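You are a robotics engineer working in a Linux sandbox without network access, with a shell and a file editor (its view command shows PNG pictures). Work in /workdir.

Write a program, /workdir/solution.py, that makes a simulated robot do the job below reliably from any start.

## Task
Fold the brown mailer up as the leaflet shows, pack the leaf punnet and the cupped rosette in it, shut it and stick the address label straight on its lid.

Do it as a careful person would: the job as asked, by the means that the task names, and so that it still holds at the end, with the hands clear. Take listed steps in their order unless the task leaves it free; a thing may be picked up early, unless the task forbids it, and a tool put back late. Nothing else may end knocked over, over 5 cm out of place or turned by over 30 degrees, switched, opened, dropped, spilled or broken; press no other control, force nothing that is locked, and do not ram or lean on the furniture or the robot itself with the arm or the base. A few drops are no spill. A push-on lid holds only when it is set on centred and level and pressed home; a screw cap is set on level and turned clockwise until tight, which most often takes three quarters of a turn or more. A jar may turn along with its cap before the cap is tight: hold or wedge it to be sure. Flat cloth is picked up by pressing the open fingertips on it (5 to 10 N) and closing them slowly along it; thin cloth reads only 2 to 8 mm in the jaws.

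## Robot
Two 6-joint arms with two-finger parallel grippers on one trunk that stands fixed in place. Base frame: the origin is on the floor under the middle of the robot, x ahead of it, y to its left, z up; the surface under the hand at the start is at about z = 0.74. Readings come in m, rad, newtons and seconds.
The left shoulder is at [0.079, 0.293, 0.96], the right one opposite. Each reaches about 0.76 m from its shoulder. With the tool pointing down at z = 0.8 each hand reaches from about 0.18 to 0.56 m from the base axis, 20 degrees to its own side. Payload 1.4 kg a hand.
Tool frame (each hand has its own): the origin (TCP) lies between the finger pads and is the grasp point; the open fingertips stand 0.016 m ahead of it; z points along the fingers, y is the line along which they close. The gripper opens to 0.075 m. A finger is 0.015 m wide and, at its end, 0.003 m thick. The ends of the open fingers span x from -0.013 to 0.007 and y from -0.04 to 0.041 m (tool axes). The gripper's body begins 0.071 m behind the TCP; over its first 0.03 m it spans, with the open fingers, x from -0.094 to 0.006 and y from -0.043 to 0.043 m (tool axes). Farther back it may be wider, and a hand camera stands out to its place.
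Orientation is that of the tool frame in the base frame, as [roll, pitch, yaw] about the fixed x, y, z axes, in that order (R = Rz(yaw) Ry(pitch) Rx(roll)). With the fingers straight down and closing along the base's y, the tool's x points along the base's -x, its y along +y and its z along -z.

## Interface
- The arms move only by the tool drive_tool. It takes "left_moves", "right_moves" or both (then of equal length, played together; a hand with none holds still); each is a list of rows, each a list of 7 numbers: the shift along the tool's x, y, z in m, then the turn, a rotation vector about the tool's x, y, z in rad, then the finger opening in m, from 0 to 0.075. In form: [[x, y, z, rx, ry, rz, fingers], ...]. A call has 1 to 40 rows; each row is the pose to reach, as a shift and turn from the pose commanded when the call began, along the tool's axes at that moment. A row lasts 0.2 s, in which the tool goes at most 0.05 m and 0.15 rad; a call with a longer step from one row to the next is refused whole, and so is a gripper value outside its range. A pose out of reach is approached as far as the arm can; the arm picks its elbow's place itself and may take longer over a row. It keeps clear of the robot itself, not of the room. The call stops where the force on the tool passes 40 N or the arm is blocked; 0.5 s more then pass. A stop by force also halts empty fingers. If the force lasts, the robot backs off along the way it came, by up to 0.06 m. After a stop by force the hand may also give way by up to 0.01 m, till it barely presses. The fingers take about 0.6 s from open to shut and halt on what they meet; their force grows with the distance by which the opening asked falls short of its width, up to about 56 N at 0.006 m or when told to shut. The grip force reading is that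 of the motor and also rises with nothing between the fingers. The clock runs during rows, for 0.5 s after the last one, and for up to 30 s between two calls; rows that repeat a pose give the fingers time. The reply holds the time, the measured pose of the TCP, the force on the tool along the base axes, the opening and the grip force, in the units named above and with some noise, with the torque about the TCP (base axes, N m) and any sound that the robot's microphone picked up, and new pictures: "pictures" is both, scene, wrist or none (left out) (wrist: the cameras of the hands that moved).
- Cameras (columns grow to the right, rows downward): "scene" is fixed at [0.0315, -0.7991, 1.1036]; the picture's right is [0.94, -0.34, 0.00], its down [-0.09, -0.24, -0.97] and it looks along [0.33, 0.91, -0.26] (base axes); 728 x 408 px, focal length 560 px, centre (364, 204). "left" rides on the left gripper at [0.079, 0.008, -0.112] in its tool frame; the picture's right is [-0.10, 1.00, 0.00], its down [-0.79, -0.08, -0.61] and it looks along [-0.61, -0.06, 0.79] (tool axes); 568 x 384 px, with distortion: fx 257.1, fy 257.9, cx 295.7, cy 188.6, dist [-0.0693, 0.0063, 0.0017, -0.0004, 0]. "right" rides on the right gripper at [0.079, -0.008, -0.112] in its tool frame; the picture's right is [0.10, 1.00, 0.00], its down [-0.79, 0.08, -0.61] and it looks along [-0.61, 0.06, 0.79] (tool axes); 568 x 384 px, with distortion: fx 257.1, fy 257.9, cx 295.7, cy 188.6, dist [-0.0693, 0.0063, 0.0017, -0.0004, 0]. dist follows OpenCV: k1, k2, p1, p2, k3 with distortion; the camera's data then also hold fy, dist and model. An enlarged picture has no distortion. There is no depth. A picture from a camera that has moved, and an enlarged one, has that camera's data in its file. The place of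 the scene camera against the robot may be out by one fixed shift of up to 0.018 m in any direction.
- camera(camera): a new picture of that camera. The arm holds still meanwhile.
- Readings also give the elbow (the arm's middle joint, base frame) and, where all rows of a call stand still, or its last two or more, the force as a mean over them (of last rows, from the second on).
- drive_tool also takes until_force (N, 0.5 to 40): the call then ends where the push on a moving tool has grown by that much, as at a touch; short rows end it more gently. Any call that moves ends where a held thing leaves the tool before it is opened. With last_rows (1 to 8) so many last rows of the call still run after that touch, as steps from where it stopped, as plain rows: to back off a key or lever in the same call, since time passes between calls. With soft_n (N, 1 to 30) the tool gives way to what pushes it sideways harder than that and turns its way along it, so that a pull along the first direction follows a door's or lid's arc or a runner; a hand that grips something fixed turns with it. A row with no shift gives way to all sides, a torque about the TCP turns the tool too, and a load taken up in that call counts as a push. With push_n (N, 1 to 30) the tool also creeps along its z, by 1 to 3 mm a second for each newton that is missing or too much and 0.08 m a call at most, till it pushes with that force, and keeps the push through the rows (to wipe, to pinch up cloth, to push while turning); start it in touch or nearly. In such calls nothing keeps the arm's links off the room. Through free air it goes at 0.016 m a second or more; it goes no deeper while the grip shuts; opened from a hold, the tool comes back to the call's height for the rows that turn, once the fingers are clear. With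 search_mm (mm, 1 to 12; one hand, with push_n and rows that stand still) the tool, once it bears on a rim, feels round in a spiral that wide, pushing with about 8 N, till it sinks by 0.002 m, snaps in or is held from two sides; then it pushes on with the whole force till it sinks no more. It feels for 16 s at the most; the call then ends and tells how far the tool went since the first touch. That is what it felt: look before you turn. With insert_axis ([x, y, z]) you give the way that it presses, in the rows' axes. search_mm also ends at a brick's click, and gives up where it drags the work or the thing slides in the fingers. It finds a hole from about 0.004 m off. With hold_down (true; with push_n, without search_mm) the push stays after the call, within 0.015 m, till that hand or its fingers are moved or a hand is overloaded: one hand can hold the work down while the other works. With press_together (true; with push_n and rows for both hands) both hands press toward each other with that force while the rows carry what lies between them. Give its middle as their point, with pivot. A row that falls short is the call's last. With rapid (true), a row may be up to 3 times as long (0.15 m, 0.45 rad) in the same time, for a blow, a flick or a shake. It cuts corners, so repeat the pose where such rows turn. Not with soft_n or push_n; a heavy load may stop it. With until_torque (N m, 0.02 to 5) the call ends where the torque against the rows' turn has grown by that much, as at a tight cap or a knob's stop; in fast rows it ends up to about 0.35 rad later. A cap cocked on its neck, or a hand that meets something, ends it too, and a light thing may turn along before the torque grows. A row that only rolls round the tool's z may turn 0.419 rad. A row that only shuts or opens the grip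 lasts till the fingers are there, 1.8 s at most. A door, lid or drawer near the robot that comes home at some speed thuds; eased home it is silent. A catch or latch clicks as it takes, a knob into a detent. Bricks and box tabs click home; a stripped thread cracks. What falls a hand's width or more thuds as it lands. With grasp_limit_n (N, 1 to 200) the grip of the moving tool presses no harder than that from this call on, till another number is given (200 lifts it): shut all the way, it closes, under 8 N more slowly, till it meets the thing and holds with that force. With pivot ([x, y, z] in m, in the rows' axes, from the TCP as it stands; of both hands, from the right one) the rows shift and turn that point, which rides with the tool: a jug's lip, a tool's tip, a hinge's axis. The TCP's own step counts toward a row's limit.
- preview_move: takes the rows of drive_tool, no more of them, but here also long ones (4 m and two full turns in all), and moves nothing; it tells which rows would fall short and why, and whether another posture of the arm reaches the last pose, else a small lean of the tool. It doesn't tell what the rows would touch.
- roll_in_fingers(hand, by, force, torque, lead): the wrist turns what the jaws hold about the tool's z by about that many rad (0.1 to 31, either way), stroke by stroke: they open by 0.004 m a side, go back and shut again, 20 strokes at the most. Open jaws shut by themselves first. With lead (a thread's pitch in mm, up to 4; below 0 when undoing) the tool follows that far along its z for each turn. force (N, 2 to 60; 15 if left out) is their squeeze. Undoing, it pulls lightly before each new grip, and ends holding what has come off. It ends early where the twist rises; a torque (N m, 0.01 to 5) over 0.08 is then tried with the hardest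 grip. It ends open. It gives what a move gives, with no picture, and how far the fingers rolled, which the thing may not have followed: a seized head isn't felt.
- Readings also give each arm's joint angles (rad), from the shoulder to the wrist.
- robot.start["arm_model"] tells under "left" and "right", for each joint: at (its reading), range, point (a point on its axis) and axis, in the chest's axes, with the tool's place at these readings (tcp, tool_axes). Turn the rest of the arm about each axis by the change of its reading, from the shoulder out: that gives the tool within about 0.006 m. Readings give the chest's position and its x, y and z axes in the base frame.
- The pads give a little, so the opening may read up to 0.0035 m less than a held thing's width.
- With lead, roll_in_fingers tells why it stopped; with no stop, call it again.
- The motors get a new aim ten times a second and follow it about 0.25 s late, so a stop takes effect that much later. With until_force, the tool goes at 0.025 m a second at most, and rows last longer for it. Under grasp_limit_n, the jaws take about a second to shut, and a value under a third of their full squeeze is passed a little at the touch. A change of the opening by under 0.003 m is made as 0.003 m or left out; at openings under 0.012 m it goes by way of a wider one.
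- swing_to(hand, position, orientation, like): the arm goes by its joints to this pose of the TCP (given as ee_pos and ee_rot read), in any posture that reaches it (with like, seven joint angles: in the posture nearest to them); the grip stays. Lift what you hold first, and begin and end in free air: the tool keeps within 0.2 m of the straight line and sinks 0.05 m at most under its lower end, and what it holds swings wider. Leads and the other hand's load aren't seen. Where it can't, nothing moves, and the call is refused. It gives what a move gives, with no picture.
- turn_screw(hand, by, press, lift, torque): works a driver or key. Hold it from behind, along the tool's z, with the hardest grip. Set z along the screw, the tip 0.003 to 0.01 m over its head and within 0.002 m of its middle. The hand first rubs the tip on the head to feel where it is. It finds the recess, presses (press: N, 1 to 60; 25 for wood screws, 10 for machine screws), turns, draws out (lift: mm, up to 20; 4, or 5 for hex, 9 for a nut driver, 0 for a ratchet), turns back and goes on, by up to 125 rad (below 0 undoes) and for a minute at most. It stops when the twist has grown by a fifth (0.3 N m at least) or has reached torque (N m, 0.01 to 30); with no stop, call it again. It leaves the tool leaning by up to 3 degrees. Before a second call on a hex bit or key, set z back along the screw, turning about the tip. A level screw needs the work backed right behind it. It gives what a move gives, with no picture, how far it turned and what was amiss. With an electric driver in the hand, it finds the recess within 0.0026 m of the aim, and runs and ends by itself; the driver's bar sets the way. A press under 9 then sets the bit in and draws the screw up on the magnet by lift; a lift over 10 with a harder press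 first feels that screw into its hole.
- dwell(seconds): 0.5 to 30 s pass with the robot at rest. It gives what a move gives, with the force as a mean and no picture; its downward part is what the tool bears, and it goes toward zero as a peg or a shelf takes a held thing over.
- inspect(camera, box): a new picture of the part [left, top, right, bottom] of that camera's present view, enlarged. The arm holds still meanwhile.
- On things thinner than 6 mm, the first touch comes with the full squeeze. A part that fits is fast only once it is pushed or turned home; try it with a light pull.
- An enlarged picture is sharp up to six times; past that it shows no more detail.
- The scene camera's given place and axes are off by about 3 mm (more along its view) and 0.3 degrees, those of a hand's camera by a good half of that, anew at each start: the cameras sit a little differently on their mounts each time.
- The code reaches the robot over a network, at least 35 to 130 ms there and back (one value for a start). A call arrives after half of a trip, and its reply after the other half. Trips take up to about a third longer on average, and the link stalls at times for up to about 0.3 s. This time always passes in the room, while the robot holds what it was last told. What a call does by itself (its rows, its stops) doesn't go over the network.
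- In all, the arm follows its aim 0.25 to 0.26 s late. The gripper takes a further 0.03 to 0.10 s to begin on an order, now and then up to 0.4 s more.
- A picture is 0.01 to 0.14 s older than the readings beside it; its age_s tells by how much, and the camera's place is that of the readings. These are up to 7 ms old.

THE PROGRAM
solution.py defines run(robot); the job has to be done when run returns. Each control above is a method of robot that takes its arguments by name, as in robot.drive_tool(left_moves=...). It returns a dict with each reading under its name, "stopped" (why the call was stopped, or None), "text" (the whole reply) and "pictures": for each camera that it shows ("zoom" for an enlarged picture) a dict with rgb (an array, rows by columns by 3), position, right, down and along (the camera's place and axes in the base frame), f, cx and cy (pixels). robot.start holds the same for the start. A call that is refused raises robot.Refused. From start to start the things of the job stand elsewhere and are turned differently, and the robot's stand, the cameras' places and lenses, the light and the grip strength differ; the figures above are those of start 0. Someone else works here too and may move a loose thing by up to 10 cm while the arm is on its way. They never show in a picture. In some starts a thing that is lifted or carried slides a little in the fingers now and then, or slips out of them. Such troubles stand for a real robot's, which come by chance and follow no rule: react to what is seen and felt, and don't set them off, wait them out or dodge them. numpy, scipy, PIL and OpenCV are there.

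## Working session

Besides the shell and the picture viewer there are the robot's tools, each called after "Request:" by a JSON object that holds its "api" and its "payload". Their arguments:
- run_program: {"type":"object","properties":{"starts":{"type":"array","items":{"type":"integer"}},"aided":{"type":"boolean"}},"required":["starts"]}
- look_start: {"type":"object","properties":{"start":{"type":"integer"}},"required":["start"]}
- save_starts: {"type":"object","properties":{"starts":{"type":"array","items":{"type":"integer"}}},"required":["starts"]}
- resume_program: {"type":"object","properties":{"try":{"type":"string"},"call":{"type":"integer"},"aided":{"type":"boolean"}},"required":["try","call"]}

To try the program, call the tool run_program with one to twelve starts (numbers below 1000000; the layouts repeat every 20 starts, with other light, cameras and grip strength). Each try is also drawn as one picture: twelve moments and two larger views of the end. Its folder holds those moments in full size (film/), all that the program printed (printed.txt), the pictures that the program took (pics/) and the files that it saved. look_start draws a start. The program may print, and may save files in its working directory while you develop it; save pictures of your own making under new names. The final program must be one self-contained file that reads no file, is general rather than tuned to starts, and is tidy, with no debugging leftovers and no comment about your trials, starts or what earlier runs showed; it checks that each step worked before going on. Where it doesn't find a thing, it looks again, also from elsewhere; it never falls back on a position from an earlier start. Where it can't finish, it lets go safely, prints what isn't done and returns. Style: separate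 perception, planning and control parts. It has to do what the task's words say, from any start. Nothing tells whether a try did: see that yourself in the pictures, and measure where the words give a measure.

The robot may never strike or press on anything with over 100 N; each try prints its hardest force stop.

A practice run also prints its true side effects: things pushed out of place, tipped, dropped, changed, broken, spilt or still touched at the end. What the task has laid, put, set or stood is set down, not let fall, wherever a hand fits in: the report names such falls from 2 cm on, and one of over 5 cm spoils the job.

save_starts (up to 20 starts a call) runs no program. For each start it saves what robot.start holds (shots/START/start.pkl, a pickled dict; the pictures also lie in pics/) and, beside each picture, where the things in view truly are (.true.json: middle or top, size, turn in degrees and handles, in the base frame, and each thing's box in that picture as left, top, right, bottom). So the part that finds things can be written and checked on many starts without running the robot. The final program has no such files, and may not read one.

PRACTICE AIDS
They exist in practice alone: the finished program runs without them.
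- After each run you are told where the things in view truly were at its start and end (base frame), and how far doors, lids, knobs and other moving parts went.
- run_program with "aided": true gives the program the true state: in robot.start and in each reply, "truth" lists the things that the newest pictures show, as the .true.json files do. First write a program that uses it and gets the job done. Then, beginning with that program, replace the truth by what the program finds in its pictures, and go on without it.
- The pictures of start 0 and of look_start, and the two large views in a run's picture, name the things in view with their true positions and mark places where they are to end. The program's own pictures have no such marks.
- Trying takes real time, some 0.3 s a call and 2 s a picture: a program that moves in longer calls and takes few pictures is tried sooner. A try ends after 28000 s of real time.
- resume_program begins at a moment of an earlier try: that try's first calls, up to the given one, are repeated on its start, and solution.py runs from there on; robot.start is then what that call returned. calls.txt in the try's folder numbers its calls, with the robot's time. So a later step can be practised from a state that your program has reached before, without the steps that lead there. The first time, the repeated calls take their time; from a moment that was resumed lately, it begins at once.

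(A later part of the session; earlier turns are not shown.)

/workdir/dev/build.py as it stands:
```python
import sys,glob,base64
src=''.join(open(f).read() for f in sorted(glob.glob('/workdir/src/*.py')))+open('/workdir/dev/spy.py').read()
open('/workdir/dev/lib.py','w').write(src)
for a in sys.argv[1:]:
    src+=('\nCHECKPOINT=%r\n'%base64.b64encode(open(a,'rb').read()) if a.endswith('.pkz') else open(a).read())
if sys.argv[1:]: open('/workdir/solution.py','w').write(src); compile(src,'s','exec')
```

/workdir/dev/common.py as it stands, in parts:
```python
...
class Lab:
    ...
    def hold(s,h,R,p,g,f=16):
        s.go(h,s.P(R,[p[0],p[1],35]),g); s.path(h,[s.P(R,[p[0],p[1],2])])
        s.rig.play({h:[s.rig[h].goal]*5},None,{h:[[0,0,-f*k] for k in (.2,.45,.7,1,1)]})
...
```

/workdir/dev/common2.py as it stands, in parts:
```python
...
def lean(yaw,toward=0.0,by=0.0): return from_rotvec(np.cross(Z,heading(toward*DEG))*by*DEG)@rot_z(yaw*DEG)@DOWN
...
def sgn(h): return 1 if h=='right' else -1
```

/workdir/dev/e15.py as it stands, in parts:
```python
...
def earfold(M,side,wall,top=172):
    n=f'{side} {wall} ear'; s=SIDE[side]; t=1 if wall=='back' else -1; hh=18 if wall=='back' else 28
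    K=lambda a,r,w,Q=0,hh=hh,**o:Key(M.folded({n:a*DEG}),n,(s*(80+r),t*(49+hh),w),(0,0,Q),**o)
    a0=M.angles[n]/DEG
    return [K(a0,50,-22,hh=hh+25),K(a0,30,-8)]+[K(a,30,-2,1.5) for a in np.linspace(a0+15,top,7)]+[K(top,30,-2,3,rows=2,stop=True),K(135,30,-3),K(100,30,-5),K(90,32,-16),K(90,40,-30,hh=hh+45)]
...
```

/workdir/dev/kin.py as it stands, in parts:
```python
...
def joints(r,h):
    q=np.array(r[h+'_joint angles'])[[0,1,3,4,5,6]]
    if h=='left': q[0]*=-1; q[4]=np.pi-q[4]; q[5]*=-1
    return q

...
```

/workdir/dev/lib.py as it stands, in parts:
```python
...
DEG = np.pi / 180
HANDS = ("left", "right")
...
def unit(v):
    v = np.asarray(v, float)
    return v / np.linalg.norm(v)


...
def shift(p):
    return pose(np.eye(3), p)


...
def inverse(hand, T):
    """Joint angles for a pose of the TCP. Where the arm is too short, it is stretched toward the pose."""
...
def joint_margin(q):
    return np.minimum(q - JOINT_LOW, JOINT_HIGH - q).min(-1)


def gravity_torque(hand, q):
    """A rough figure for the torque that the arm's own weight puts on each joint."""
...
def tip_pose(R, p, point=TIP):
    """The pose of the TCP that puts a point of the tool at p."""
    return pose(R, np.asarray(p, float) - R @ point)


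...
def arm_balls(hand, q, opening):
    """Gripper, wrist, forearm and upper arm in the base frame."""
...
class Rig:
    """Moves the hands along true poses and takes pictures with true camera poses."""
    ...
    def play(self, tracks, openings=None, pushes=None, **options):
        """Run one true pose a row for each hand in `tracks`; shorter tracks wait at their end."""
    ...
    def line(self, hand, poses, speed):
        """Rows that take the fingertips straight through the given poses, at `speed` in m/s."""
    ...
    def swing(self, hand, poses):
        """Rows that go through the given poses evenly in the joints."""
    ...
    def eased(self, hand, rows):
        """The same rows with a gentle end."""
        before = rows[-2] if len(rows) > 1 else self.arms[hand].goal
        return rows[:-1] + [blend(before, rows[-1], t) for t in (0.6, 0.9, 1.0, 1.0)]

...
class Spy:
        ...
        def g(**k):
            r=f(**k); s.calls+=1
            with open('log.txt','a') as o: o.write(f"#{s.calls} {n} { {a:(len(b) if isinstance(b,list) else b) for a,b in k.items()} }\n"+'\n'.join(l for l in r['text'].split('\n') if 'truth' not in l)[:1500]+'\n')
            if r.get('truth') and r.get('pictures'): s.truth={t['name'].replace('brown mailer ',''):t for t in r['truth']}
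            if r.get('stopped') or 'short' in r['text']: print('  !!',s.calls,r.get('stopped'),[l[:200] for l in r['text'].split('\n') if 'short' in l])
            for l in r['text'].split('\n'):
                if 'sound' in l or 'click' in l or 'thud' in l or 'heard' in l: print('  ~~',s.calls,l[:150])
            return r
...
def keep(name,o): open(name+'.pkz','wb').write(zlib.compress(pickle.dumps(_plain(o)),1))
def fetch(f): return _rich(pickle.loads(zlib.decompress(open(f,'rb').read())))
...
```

```bash
cd /workdir
cat > dev/e16.py <<'E'
def run(robot):
    robot=Spy(robot); rig=Rig(robot); rng=np.random.default_rng(1); data=[]
    for k in range(22):
        tr={}
        for h in HANDS:
            s=sgn(h)
            while True:
                T=tip_pose(lean(s*rng.uniform(-30,70),rng.uniform(0,360),rng.uniform(0,35)),[rng.uniform(.28,.5),-s*rng.uniform(.17,.34),rng.uniform(.87,.93)])
                q=inverse(h,T)
                if joint_margin(q)>0.3 and q[2]>1.1 and (arm_balls(h,q,0)[:,1]*-s).min()>0.06: break
            tr[h]=T
        for j in range(3):
            if j: tr={h:shift(unit(rng.normal(size=3))*0.025)@T for h,T in tr.items()}
            rig.play({h:rig.eased(h,rig.swing(h,[T])) if j==0 else rig.line(h,[T],0.035) for h,T in tr.items()})
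            for h in HANDS: a=rig[h]; data.append((h,j,a.sense.copy(),inverse(h,a.commanded)-a.joints,a.joints.copy(),a.force))
    keep('fr',data)
E
python3 dev/build.py dev/common2.py dev/e16.py
```

```text
(no output)
```

Request:
{"api": "run_program", "payload": {"starts": [1,6]}}

```text
start 1: the program ran to its end; ended at 142 s after 66 calls; force stops 0; side effects: none; picture: runs/036_start1/film.png
truly, at the start (base frame, m): brown mailer middle [0.282, -0.097, 0.741], turned -84.0 degrees; leaf punnet middle [0.357, 0.23, 0.76], turned -59.0 degrees; brown mailer inside top [0.286, -0.096, 0.743], turned -84.0 degrees; cupped rosette middle [0.442, 0.282, 0.763], turned -59.0 degrees; address label middle [0.419, -0.427, 0.815], turned -106.0 degrees; brown mailer right back ear middle [0.371, -0.189, 0.741], turned to 0.0 degrees (shut 90.0, open 0.0); brown mailer right outer wall middle [0.294, -0.211, 0.741], turned to -0.0 degrees (shut 90.0, open 0.0); brown mailer left inner wall middle [0.264, 0.086, 0.741], turned to -0.0 degrees (shut 90.0, open 0.0); brown mailer right wall top middle [0.298, -0.246, 0.741], turned to -0.0 degrees (shut 90.0, open 0.0); brown mailer left wall top middle [0.267, 0.052, 0.741], turned to -0.0 degrees (shut 90.0, open 0.0); brown mailer back wall middle [0.363, -0.088, 0.741], turned to -0.0 degrees (shut 90.0, open 0.0); brown mailer right inner wall middle [0.301, -0.28, 0.741], turned to -0.0 degrees (shut 90.0, open 0.0); brown mailer right lid wing middle [0.45, -0.175, 0.741], turned to 0.0 degrees (shut 90.0, open 0.0); brown mailer left outer wall middle [0.271, 0.018, 0.741], turned to -0.0 degrees (shut 90.0, open 0.0); brown mailer left back ear middle [0.351, 0.012, 0.741], turned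 to 0.0 degrees (shut 90.0, open 0.0); brown mailer right front ear middle [0.214, -0.206, 0.741], turned to -0.0 degrees (shut 90.0, open 0.0)
truly, at the end (base frame, m): brown mailer middle [0.282, -0.097, 0.741], turned -84.0 degrees; leaf punnet middle [0.357, 0.23, 0.76], turned -59.0 degrees; brown mailer inside top [0.286, -0.096, 0.743], turned -84.0 degrees; cupped rosette middle [0.442, 0.282, 0.763], turned -59.0 degrees; address label middle [0.419, -0.427, 0.815], turned -106.0 degrees; small brown potting board middle [0.4, 0.256, 0.746], turned -59.0 degrees; brown mailer right outer wall middle [0.294, -0.211, 0.741], turned to -0.0 degrees (shut 90.0, open 0.0); brown mailer right wall top middle [0.298, -0.246, 0.741], turned to -0.0 degrees (shut 90.0, open 0.0); brown mailer right inner wall middle [0.301, -0.28, 0.741], turned to -0.0 degrees (shut 90.0, open 0.0); brown mailer right back ear middle [0.371, -0.189, 0.741], turned to 0.0 degrees (shut 90.0, open 0.0); brown mailer right front ear middle [0.214, -0.206, 0.741], turned to -0.0 degrees (shut 90.0, open 0.0); brown mailer back wall middle [0.363, -0.088, 0.741], turned to -0.0 degrees (shut 90.0, open 0.0); brown mailer right lid wing middle [0.45, -0.175, 0.741], turned to 0.0 degrees (shut 90.0, open 0.0); brown mailer front wall middle [0.203, -0.105, 0.741], turned to -0.0 degrees (shut 90.0, open 0.0); brown mailer left inner wall middle [0.264, 0.086, 0.741], turned to -0.0 degrees (shut 90.0, open 0.0); brown mailer lid middle [0.441, -0.08, 0.741], turned to -0.0 degrees (shut 90.0, open 0.0)
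truly, parts that move: brown mailer right back ear turns from 90 (shut) to 0 (open) degrees: 0 at the start, 0 to 0 on the way, 0 at the end; brown mailer right outer wall turns from 90 (shut) to 0 (open) degrees: -0 at the start, -0 to -0 on the way, -0 at the end; brown mailer left inner wall turns from 90 (shut) to 0 (open) degrees: -0 at the start, -0 to -0 on the way, -0 at the end; brown mailer right wall top turns from 90 (shut) to 0 (open) degrees: -0 at the start, -0 to -0 on the way, -0 at the end; brown mailer left wall top turns from 90 (shut) to 0 (open) degrees: -0 at the start, -0 to -0 on the way, -0 at the end; brown mailer back wall turns from 90 (shut) to 0 (open) degrees: -0 at the start, -0 to -0 on the way, -0 at the end; brown mailer right inner wall turns from 90 (shut) to 0 (open) degrees: -0 at the start, -0 to -0 on the way, -0 at the end; brown mailer right lid wing turns from 90 (shut) to 0 (open) degrees: 0 at the start, 0 to 0 on the way, 0 at the end

start 6: the program ran to its end; ended at 143 s after 66 calls; force stops 0; side effects: none; picture: runs/036_start6/film.png
truly, at the start (base frame, m): brown mailer middle [0.308, -0.117, 0.741], turned -65.0 degrees; leaf punnet middle [0.289, 0.263, 0.76], turned -106.0 degrees; brown mailer inside top [0.312, -0.115, 0.743], turned -65.0 degrees; cupped rosette middle [0.386, 0.236, 0.763], turned -106.0 degrees; address label middle [0.333, -0.387, 0.815], turned -119.0 degrees; brown mailer left inner wall middle [0.23, 0.05, 0.741], turned to -0.0 degrees (shut 90.0, open 0.0); brown mailer left wall top middle [0.245, 0.019, 0.741], turned to -0.0 degrees (shut 90.0, open 0.0); brown mailer right outer wall middle [0.357, -0.221, 0.741], turned to -0.0 degrees (shut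 90.0, open 0.0); brown mailer right back ear middle [0.423, -0.175, 0.741], turned to 0.0 degrees (shut 90.0, open 0.0); brown mailer left outer wall middle [0.259, -0.012, 0.741], turned to -0.0 degrees (shut 90.0, open 0.0); brown mailer right wall top middle [0.372, -0.252, 0.741], turned to -0.0 degrees (shut 90.0, open 0.0); brown mailer left back ear middle [0.337, 0.009, 0.741], turned to 0.0 degrees (shut 90.0, open 0.0); brown mailer back wall middle [0.381, -0.082, 0.741], turned to -0.0 degrees (shut 90.0, open 0.0); brown mailer right front ear middle [0.28, -0.242, 0.741], turned to -0.0 degrees (shut 90.0, open 0.0); brown mailer right inner wall middle [0.386, -0.283, 0.741], turned to -0.0 degrees (shut 90.0, open 0.0); brown mailer front wall middle [0.236, -0.151, 0.741], turned to 0.0 degrees (shut 90.0, open 0.0)
truly, at the end (base frame, m): brown mailer middle [0.308, -0.117, 0.741], turned -65.0 degrees; leaf punnet middle [0.289, 0.263, 0.76], turned -106.0 degrees; brown mailer inside top [0.312, -0.115, 0.743], turned -65.0 degrees; cupped rosette middle [0.386, 0.236, 0.763], turned -106.0 degrees; address label middle [0.333, -0.387, 0.815], turned -119.0 degrees; small brown potting board middle [0.337, 0.249, 0.746], turned -106.0 degrees; brown mailer right front ear middle [0.28, -0.242, 0.741], turned to -0.0 degrees (shut 90.0, open 0.0); brown mailer right outer wall middle [0.357, -0.221, 0.741], turned to -0.0 degrees (shut 90.0, open 0.0); brown mailer right wall top middle [0.372, -0.252, 0.741], turned to -0.0 degrees (shut 90.0, open 0.0); brown mailer front wall middle [0.236, -0.151, 0.741], turned to 0.0 degrees (shut 90.0, open 0.0); brown mailer right inner wall middle [0.386, -0.283, 0.741], turned to -0.0 degrees (shut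 90.0, open 0.0); brown mailer right back ear middle [0.423, -0.175, 0.741], turned to 0.0 degrees (shut 90.0, open 0.0); brown mailer back wall middle [0.381, -0.082, 0.741], turned to -0.0 degrees (shut 90.0, open 0.0); label feeder middle [0.374, -0.41, 0.777], turned -119.0 degrees; brown mailer left front ear middle [0.194, -0.058, 0.741], turned to -0.0 degrees (shut 90.0, open 0.0); brown mailer right lid wing middle [0.492, -0.135, 0.741], turned to 0.0 degrees (shut 90.0, open 0.0)
truly, parts that move: brown mailer left inner wall turns from 90 (shut) to 0 (open) degrees: -0 at the start, -0 to -0 on the way, -0 at the end; brown mailer left wall top turns from 90 (shut) to 0 (open) degrees: -0 at the start, -0 to -0 on the way, -0 at the end; brown mailer right outer wall turns from 90 (shut) to 0 (open) degrees: -0 at the start, -0 to -0 on the way, -0 at the end; brown mailer right back ear turns from 90 (shut) to 0 (open) degrees: 0 at the start, 0 to 0 on the way, 0 at the end; brown mailer left outer wall turns from 90 (shut) to 0 (open) degrees: -0 at the start, -0 to -0 on the way, -0 at the end; brown mailer right wall top turns from 90 (shut) to 0 (open) degrees: -0 at the start, -0 to -0 on the way, -0 at the end; brown mailer left back ear turns from 90 (shut) to 0 (open) degrees: 0 at the start, 0 to 0 on the way, 0 at the end; brown mailer back wall turns from 90 (shut) to 0 (open) degrees: -0 at the start, -0 to -0 on the way, -0 at the end
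```

```bash
cd /workdir/dev; cat > t1.py <<'E'
exec(open('lib.py').read()); import glob
for f in sorted(glob.glob('../runs/03[67]*/fr.pkz')):
    D=fetch(f)
    for h in HANDS:
        d=[x for x in D if x[0]==h]; S=np.array([x[2] for x in d]); E=np.array([x[3] for x in d])/DEG; G=np.array([gravity_torque(h,x[4]) for x in d]); J=np.array([x[1] for x in d])
        print(f[8:18],h)
        for j in range(6):
            m=np.abs(S[:,j])==1; g=G[m,j]; s=S[m,j]; A=np.c_[s,s*(abs(g)-abs(g).mean()),np.ones(m.sum()),g-g.mean(),s*(J[m]>0)]; c=np.linalg.lstsq(A,E[m,j],rcond=None)[0]
            print('  j',j+1,'g %.1f+-%.1f'%(g.mean(),g.std()),c,'sd %.2f'%(E[m,j]-A@c).std(),'plain %.2f'%(E[m,j]*s).std())
E
python3 t1.py
```

```text
036_start1 left
  j 1 g 0.0+-0.0 [0.44 0.   0.01 0.   0.02] sd 0.10 plain 0.10
  j 2 g 6.6+-2.0 [ 1.1   0.15 -0.17 -0.03  0.1 ] sd 0.16 plain 0.30
  j 3 g 5.1+-0.3 [ 0.97  0.08 -0.18  0.15  0.09] sd 0.21 plain 0.29
  j 4 g 0.2+-0.2 [ 0.69  0.05 -0.02 -0.15  0.21] sd 0.23 plain 0.24
  j 5 g 0.0+-0.1 [ 0.7   1.08 -0.07 -1.09 -0.  ] sd 0.14 plain 0.24
  j 6 g 0.0+-0.0 [ 0.69 -0.    0.03 -0.    0.16] sd 0.19 plain 0.20
036_start1 right
  j 1 g 0.0+-0.0 [ 0.37  0.   -0.01  0.    0.02] sd 0.11 plain 0.11
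  j 2 g 7.6+-2.2 [ 1.27  0.14 -0.14  0.    0.02] sd 0.16 plain 0.33
  j 3 g 5.2+-0.2 [ 1.05  0.12 -0.24  0.16 -0.02] sd 0.29 plain 0.38
  j 4 g 0.2+-0.2 [ 0.8   0.48  0.05 -0.16  0.25] sd 0.24 plain 0.29
  j 5 g 0.0+-0.1 [ 0.95  0.82 -0.04 -0.57 -0.09] sd 0.13 plain 0.18
  j 6 g -0.0+-0.0 [ 0.69  0.   -0.04  0.    0.05] sd 0.18 plain 0.18
036_start6 left
  j 1 g 0.0+-0.0 [ 0.4  -0.   -0.08  0.    0.05] sd 0.13 plain 0.15
  j 2 g 6.6+-2.0 [ 1.1   0.12 -0.15 -0.06  0.11] sd 0.18 plain 0.29
  j 3 g 5.1+-0.3 [ 0.89  0.25 -0.16 -0.1   0.1 ] sd 0.24 plain 0.31
  j 4 g 0.2+-0.2 [ 0.81  0.33 -0.02 -0.05  0.22] sd 0.24 plain 0.27
  j 5 g 0.0+-0.1 [ 0.84  0.97 -0.05 -0.8  -0.03] sd 0.11 plain 0.19
  j 6 g -0.0+-0.0 [ 0.64  0.   -0.08  0.    0.19] sd 0.17 plain 0.22
036_start6 right
  j 1 g 0.0+-0.0 [ 0.4   0.   -0.1   0.    0.02] sd 0.12 plain 0.16
  j 2 g 7.6+-2.2 [ 1.3   0.13 -0.25 -0.04  0.04] sd 0.17 plain 0.39
  j 3 g 5.2+-0.2 [ 1.03  0.03 -0.11  0.1   0.07] sd 0.29 plain 0.32
  j 4 g 0.2+-0.2 [ 0.59  0.32 -0.09 -0.01  0.36] sd 0.23 plain 0.31
  j 5 g 0.0+-0.1 [ 0.72  0.66 -0.12 -0.77 -0.02] sd 0.11 plain 0.21
  j 6 g -0.0+-0.0 [ 0.86 -0.   -0.1   0.    0.1 ] sd 0.17 plain 0.20
```

```bash
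cd /workdir && wc -l src/*.py dev/*.py && ls runs | tail -5
```

```text
   179 src/a_geom.py
    96 src/b_body.py
    80 src/b_box.py
    81 src/c_cam.py
   169 src/d_flat.py
    59 src/e_plan.py
   149 src/e_stroke.py
   196 src/f_ctl.py
     6 dev/build.py
    19 dev/cal1.py
    33 dev/cal2.py
   266 dev/common.py
    79 dev/common2.py
    36 dev/ctl0.py
    51 dev/e1.py
     5 dev/e10.py
    22 dev/e11.py
    17 dev/e12.py
    11 dev/e13.py
     8 dev/e14.py
    25 dev/e15.py
    16 dev/e16.py
    22 dev/e2.py
    55 dev/e3.py
    24 dev/e4.py
    16 dev/e5.py
    24 dev/e6.py
    13 dev/e7.py
    15 dev/e8.py
    14 dev/e9.py
    56 dev/flat.py
    77 dev/kin.py
    27 dev/lay.py
  1045 dev/lib.py
   875 dev/lib_old.py
    13 dev/mont.py
     6 dev/off.py
    17 dev/ov.py
    14 dev/piv.py
    31 dev/pr.py
    21 dev/pv.py
     8 dev/rect.py
    36 dev/spy.py
     9 dev/t1.py
  4021 total
033_start1
034_start1
035_start1
036_start1
036_start6
```

```bash
cd /workdir && cat src/a_geom.py src/b_body.py src/b_box.py
```

```text
import copy
from functools import partial

import cv2
import numpy as np
from scipy.optimize import least_squares
from scipy.spatial.transform import Rotation

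# ======================================================================
# Geometry and arm kinematics
# ======================================================================

X, Y, Z = np.eye(3)
MM = 0.001
DEG = np.pi / 180
HANDS = ("left", "right")


class Trouble(Exception):
    """A step cannot be done, or did not work."""


def unit(v):
    v = np.asarray(v, float)
    return v / np.linalg.norm(v)


def rot_about(k, angle):
    """Rotations about the k-th axis; like most functions here, for one angle or for an array of them."""
    i, j = (k + 1) % 3, (k + 2) % 3
    R = np.zeros(np.shape(angle) + (3, 3))
    R[..., k, k] = 1
    R[..., i, i] = R[..., j, j] = np.cos(angle)
    R[..., j, i] = np.sin(angle)
    R[..., i, j] = -R[..., j, i]
    return R


rot_x, rot_y, rot_z = (partial(rot_about, k) for k in range(3))


def from_rotvec(v):
    return cv2.Rodrigues(np.array(v, float))[0]


def to_rotvec(R):
    return Rotation.from_matrix(R).as_rotvec()


def pose(R, p):
    T = np.zeros(np.broadcast_shapes(np.shape(R)[:-2], np.shape(p)[:-1]) + (4, 4))
    T[..., :3, :3], T[..., :3, 3], T[..., 3, 3] = R, p, 1
    return T


def shift(p):
    return pose(np.eye(3), p)


def twist(x):
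    """The pose made of the shift x[:3] and the rotation vector x[3:6]."""
    return pose(from_rotvec(x[3:6]), x[:3])


def untwist(T):
    return np.r_[T[:3, 3], to_rotvec(T[:3, :3])]


def inv(T):
    return pose(T[:3, :3].T, -T[:3, :3].T @ T[:3, 3])


def apply(T, points):
    points = np.asarray(points, float)
    offset = T[..., None, :3, 3] if points.ndim > 1 else T[..., :3, 3]
    return points @ T[..., :3, :3].swapaxes(-1, -2) + offset


def axes(z, x_hint):
    """The orientation with the given z axis whose x axis is nearest to the hint."""
    z = unit(z)
    x = unit(x_hint - z * np.dot(x_hint, z))
    return np.column_stack([x, np.cross(z, x), z])


def heading(a):
    return np.array([np.cos(a), np.sin(a), 0.0])


def yaw_of(T):
    return np.arctan2(T[1, 0], T[0, 0])


def wrap(a):
    return (a + np.pi) % (2 * np.pi) - np.pi


DOWN = np.diag([-1.0, 1.0, -1.0])
SHOULDER = {"left": np.array([0.06, 0.3, 0.96]), "right": np.array([0.06, -0.3, 0.96])}
SHOULDER_OFFSET, UPPER_ARM, WRIST_LINK = 0.02, 0.264, 0.074
FOREARM, FOREARM_BEND = np.hypot(0.245, 0.06), np.arctan2(0.06, 0.245)
WRIST_TO_TCP = np.array([0.044, 0.0, 0.1663])
JOINT_LOW = np.array([-2.58, -1.535, FOREARM_BEND + 0.2, -1.535, 0.035, -2.059])
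JOINT_HIGH = np.array([2.58, 2.059, 3.054, 1.535, 3.106, 2.059])
TIP = np.array([-0.001, 0.0, 0.016])


def chain(hand, q):
    """Points on the six joint axes, the axes, and the pose of the TCP."""
    q1, q2, q3, q4, q5, q6 = np.moveaxis(q, -1, 0)
    turret = rot_z(q1)
    shoulder = SHOULDER[hand] + turret[..., 0] * SHOULDER_OFFSET
    elbow = shoulder + (turret @ rot_y(q2))[..., 2] * UPPER_ARM
    wrist = elbow + (turret @ rot_y(q2 + q3 - FOREARM_BEND))[..., 2] * FOREARM
    pitched = turret @ rot_y(q2 + q3 + q4 - np.pi)
    centre = wrist - pitched[..., 2] * WRIST_LINK
    yawed = pitched @ rot_x(np.pi / 2 - q5)
    R = yawed @ rot_z(-q6) @ DOWN
    points = np.stack([np.broadcast_to(SHOULDER[hand], centre.shape), shoulder, elbow, wrist, centre, centre], -2)
    directions = np.stack([turret[..., 2], *[turret[..., 1]] * 3, -pitched[..., 0], -yawed[..., 2]], -2)
    return points, directions, pose(R, centre + R @ WRIST_TO_TCP)


def forward(hand, q):
    return chain(hand, q)[2]


def jacobian(hand, q, point=TIP):
    points, directions, T = chain(hand, q)
    return np.vstack([np.cross(directions, apply(T, point) - points).T, directions.T])


def inverse(hand, T):
    """Joint angles for a pose of the TCP. Where the arm is too short, it is stretched toward the pose."""
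    R = T[..., :3, :3]
    x, y, z = np.moveaxis(T[..., :3, 3] - R @ WRIST_TO_TCP - SHOULDER[hand], -1, 0)
    turret = np.arctan2(y, x)
    local = rot_z(-turret) @ R
    yaw = -np.arcsin(np.clip(local[..., 1, 2], -1, 1))
    pitch = np.arctan2(-local[..., 0, 2], -local[..., 2, 2])
    out, up = np.hypot(x, y) - SHOULDER_OFFSET + WRIST_LINK * np.sin(pitch), z + WRIST_LINK * np.cos(pitch)
    bend = np.arccos(np.clip((out * out + up * up - UPPER_ARM ** 2 - FOREARM ** 2) / (2 * UPPER_ARM * FOREARM), -1, 1))
    q2 = np.arctan2(out, up) - np.arctan2(FOREARM * np.sin(bend), UPPER_ARM + FOREARM * np.cos(bend))
    q3 = bend + FOREARM_BEND
    rest = rot_x(yaw) @ rot_y(-pitch) @ local @ DOWN
    roll = -np.arctan2(rest[..., 1, 0], rest[..., 0, 0])
    return np.stack([turret, q2, q3, pitch + np.pi - q2 - q3, yaw + np.pi / 2, roll], -1)


def joint_margin(q):
    return np.minimum(q - JOINT_LOW, JOINT_HIGH - q).min(-1)


def gravity_torque(hand, q):
    """A rough figure for the torque that the arm's own weight puts on each joint."""
    p, directions, T = chain(hand, q)
    masses = ((1.5, (p[1] + p[2]) / 2, 2), (1.0, (p[2] + p[3]) / 2, 3), (0.8, p[4], 4),
              (0.75, p[4] + 0.07 * T[:3, 2], 6))
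    torque = np.zeros(6)
    for mass, centre, count in masses:
        arm = centre - p[:count]
        torque[:count] += 9.81 * mass * (directions[:count, 1] * arm[:, 0] - directions[:count, 0] * arm[:, 1])
    return torque


def read_pose(reply, hand):
    return pose(Rotation.from_euler("xyz", reply[hand + "_ee_rot"]).as_matrix(), reply[hand + "_ee_pos"])


def tip_pose(R, p, point=TIP):
    """The pose of the TCP that puts a point of the tool at p."""
    return pose(R, np.asarray(p, float) - R @ point)


def blend(A, B, t, point=TIP):
    """A pose between A and B, such that the given point of the tool goes straight."""
    R = A[:3, :3] @ from_rotvec(t * to_rotvec(A[:3, :3].T @ B[:3, :3]))
    return tip_pose(R, (1 - t) * apply(A, point) + t * apply(B, point), point)



# ======================================================================
# The robot's shape, as balls
# ======================================================================

def ball_row(a, b, count):
    """Evenly spaced balls (x, y, z, radius) from a to b, given in mm."""
    return np.linspace(a, b, count) * MM


FINGER_BALLS = np.vstack([
    ball_row((-1, 1.5, 12, 4.5), (-3, 5, -17, 7.5), 5), ball_row((-5, 7, -28, 9.5), (-8, 12, -58, 13), 3),
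    ball_row((-10, 2, 4, 4.5), (-33, 5, -21, 6), 5), ball_row((-19, 5, -18, 8), (-30, 11, -56, 13), 3),
    ball_row((-40, 6, -32, 8), (-58, 9, -50, 10), 3), ball_row((-52, 12, -60, 12), (-88, 11, -61, 10), 3)])
PALM_BALLS = np.vstack([
    *(ball_row((-82, y, -80, 14), (-6, y, -80, 14), 5) for y in (-30, 0, 30)),
    ball_row((-44, 0, -105, 33), (-44, 0, -166, 35), 3), ball_row((-82, 0, -98, 16), (-82, 0, -98, 16), 1)])
CAMERA_BALLS = {hand: np.vstack([ball_row((0, 0, -118, 9), (62, 6 * side, -120, 8), 5),
                                 ball_row((82, 8 * side, -120, 17), (82, 8 * side, -120, 17), 1)])
                for hand, side in (("left", 1), ("right", -1))}
WRIST_BALLS = np.vstack([ball_row((72, 0, 0, 40), (62, 0, 35, 40), 2), ball_row((0, 0, 74, 46), (30, 0, 60, 40), 2)])
FOREARM_BALLS = ball_row((-60, 0, 0, 42), (-60, 0, 245, 38), 6)
UPPER_ARM_BALLS = ball_row((0, 0, 0, 50), (0, 0, 264, 50), 5)


def hand_balls(hand, opening):
    """The gripper in its tool frame."""
    finger = FINGER_BALLS + [0, opening / 2, 0, 0]
    return np.vstack([finger, finger * [1, -1, 1, 1], PALM_BALLS, CAMERA_BALLS[hand]])


def moved_balls(T, balls):
    centres = apply(T, balls[:, :3])
    return np.concatenate([centres, np.broadcast_to(balls[:, 3:], centres.shape[:-1] + (1,))], -1)


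def arm_balls(hand, q, opening):
    """Gripper, wrist, forearm and upper arm in the base frame."""
    points, directions, T = chain(hand, q)
    back, side = -directions[..., 4, :], directions[..., 3, :]
    wrist = pose(np.stack([back, side, np.cross(back, side)], -1), points[..., 4, :])
    forearm = pose(rot_z(q[..., 0]) @ rot_y(q[..., 1] + q[..., 2]), points[..., 2, :])
    upper_arm = pose(rot_z(q[..., 0]) @ rot_y(q[..., 1]), points[..., 1, :])
    return np.concatenate([moved_balls(T, hand_balls(hand, opening)), moved_balls(wrist, WRIST_BALLS),
                           moved_balls(forearm, FOREARM_BALLS), moved_balls(upper_arm, UPPER_ARM_BALLS)], -2)


def gap_between(a, b):
    """The least distance between the balls `a` (or each of several such sets) and the balls `b`."""
    squares = (a[..., :3] ** 2).sum(-1, keepdims=True) + (b[:, :3] ** 2).sum(1) - 2 * a[..., :3] @ b[:, :3].T
    return (np.sqrt(np.maximum(squares, 0)) - a[..., 3:] - b[:, 3]).min((-1, -2))


class Slab:
    """A convex outline in the plane z = 0 of some frame, with a thickness."""

    def __init__(self, outline, thickness):
        corners = cv2.convexHull(np.array(outline, np.float32)[:, :2].copy())[:, 0].astype(float)
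        sides = np.roll(corners, -1, 0) - corners
        normals = sides[:, ::-1] * [1, -1] / np.linalg.norm(sides, axis=1, keepdims=True)
        self.corners, self.thickness = corners, thickness
        self.planes = np.vstack([(0, 0, 1, 0), np.c_[normals, np.zeros(len(sides)), -(normals * corners).sum(1)]])


def cuboid(length, width, height):
    return Slab(np.array([(1, 1), (-1, 1), (-1, -1), (1, -1)]) * [length / 2, width / 2], height)


class Blocks:
    """Obstacles by name, each a pose and a slab."""

    def __init__(self, slabs):
        self.names = list(slabs)
        self.planes = [(slab.planes @ inv(T)).astype(np.float32) for T, slab in slabs.values()]
        self.half = [np.float32(slab.thickness / 2) for _, slab in slabs.values()]

    def distances(self, balls):
        """The distance of each ball (columns) from each obstacle (rows)."""
        centres, radii = np.c_[balls[:, :3], np.ones(len(balls))].T.astype(np.float32), balls[:, 3].astype(np.float32)
        rows = []
        for planes, half in zip(self.planes, self.half):
            heights = planes @ centres
            beside, above = heights[1:].max(0), np.abs(heights[0]) - half
            outside = np.sqrt(np.maximum(beside, 0) ** 2 + np.maximum(above, 0) ** 2)
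            rows.append(outside + np.minimum(np.maximum(beside, above), 0) - radii)
        return np.array(rows)

    def gaps(self, balls):
        """The least distance of each obstacle from a set of balls, or from each of several sets."""
        return self.distances(balls.reshape(-1, 4)).reshape(-1, *balls.shape[:-1]).min(-1)


PLINTH = (shift([0.0, 0.0, 0.82]), cuboid(0.344, 1.1, 0.09))
TABLE_TOP, CARD = 0.74, 0.003



# ======================================================================
# The mailer: panels on creases. Its frame has u to the right, v toward the lid and w up.
# ======================================================================

BACKING = 0.03


class Panel:
    """A panel of the blank: its outline when flat, and the crease on which it folds up (given in mm)."""

    def __init__(self, parent, crease, outward, outline):
        self.parent = parent
        self.outward = np.array([*outward, 0.0])
        self.axis = np.cross(self.outward, Z)
        self.crease = self.outward * crease * MM
        self.outline = np.c_[np.array(outline) * MM, np.zeros(len(outline))]
        self.slab, self.thick_slab = Slab(self.outline, CARD), Slab(self.outline, CARD + BACKING)

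    def fold(self, angle):
        R = from_rotvec(self.axis * angle)
        return pose(R, self.crease - R @ self.crease)


def mirrored(half):
    return [*half, *((-u, v) for u, v in half[::-1])]


PANELS = {
    "base": Panel(None, 0, (0, 1), mirrored([(83.3, -49), (83.3, 49)])),
    "front": Panel("base", 49, (0, -1), mirrored([(80, -49), (80, -112.9), (11.5, -112.9), (8, -104)])),
    "back": Panel("base", 49, (0, 1), mirrored([(80, 49), (80, 112.9), (72.3, 112.9), (72.3, 111.6)])),
    "lid": Panel("back", 111.6, (0, 1), mirrored([(72.2, 111.6), (72.2, 206.4)])),
    "tuck": Panel("lid", 206.4, (0, 1), mirrored([(67.6, 206.4), (67.6, 245), (66.2, 251), (61.4, 258.6),
                                                  (54, 263.7), (48, 265)]))}
SIDE = {"left": -1, "right": 1}
for side_name, side_sign in SIDE.items():
    for part, holder, place, corners in (
            ("outer", "base", 83.3, [(83.3, -50.6), (147.6, -50.6), (147.6, 50.6), (83.3, 50.6)]),
            ("top", side_name + " outer", 146.3, [(146.3, -46.5), (153.1, -46.5), (153.1, 46.5), (146.3, 46.5)]),
            ("inner", side_name + " top", 153.1, [(153.1, -46.5), (214.6, -43.7), (214.6, 43.7), (153.1, 46.5)]),
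            ("front ear", "front", 80, [(80, -53.3), (80, -110.2), (100.3, -109.3), (125.1, -94.6), (125.1, -56.9),
                                        (121.3, -53.3)]),
            ("back ear", "back", 80, [(80, 53.3), (121.3, 53.3), (125.1, 56.9), (125.1, 94.6), (100.3, 109.3),
                                      (80, 110.2)]),
            ("wing", "lid", 72.2, [(72.2, 116.4), (81, 117.1), (90.6, 120.7), (106, 131.8), (126.3, 155.8),
                                   (126.3, 182.1), (72.2, 201.4)])):
        PANELS[f"{side_name} {part}"] = Panel(holder, place, (side_sign, 0), [(side_sign * u, v) for u, v in corners])


def family(name):
    """A panel and all that hang on it."""
    return [name, *(member for child, panel in PANELS.items() if panel.parent == name for member in family(child))]


class Mailer:
    """Where the mailer is, and how far each crease is folded."""

    def __init__(self, T, angles=None):
        self.pose = T
        self.angles = {name: 0.0 for name in PANELS} | (angles or {})

    def folded(self, angles):
        return Mailer(self.pose, self.angles | angles)

    def toward(self, other, t):
        angles = {name: a + t * (other.angles[name] - a) for name, a in self.angles.items()}
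        return Mailer(blend(self.pose, other.pose, t, np.zeros(3)), angles)

    def poses(self):
        """For each panel, what takes its points from the flat blank to the base frame."""
        poses = {None: self.pose}
        for name, panel in PANELS.items():
            poses[name] = poses[panel.parent] @ panel.fold(self.angles[name])
        return poses

    def boxes(self):
        poses = self.poses()
        return {name: (poses[name], panel.slab) for name, panel in PANELS.items()}
```

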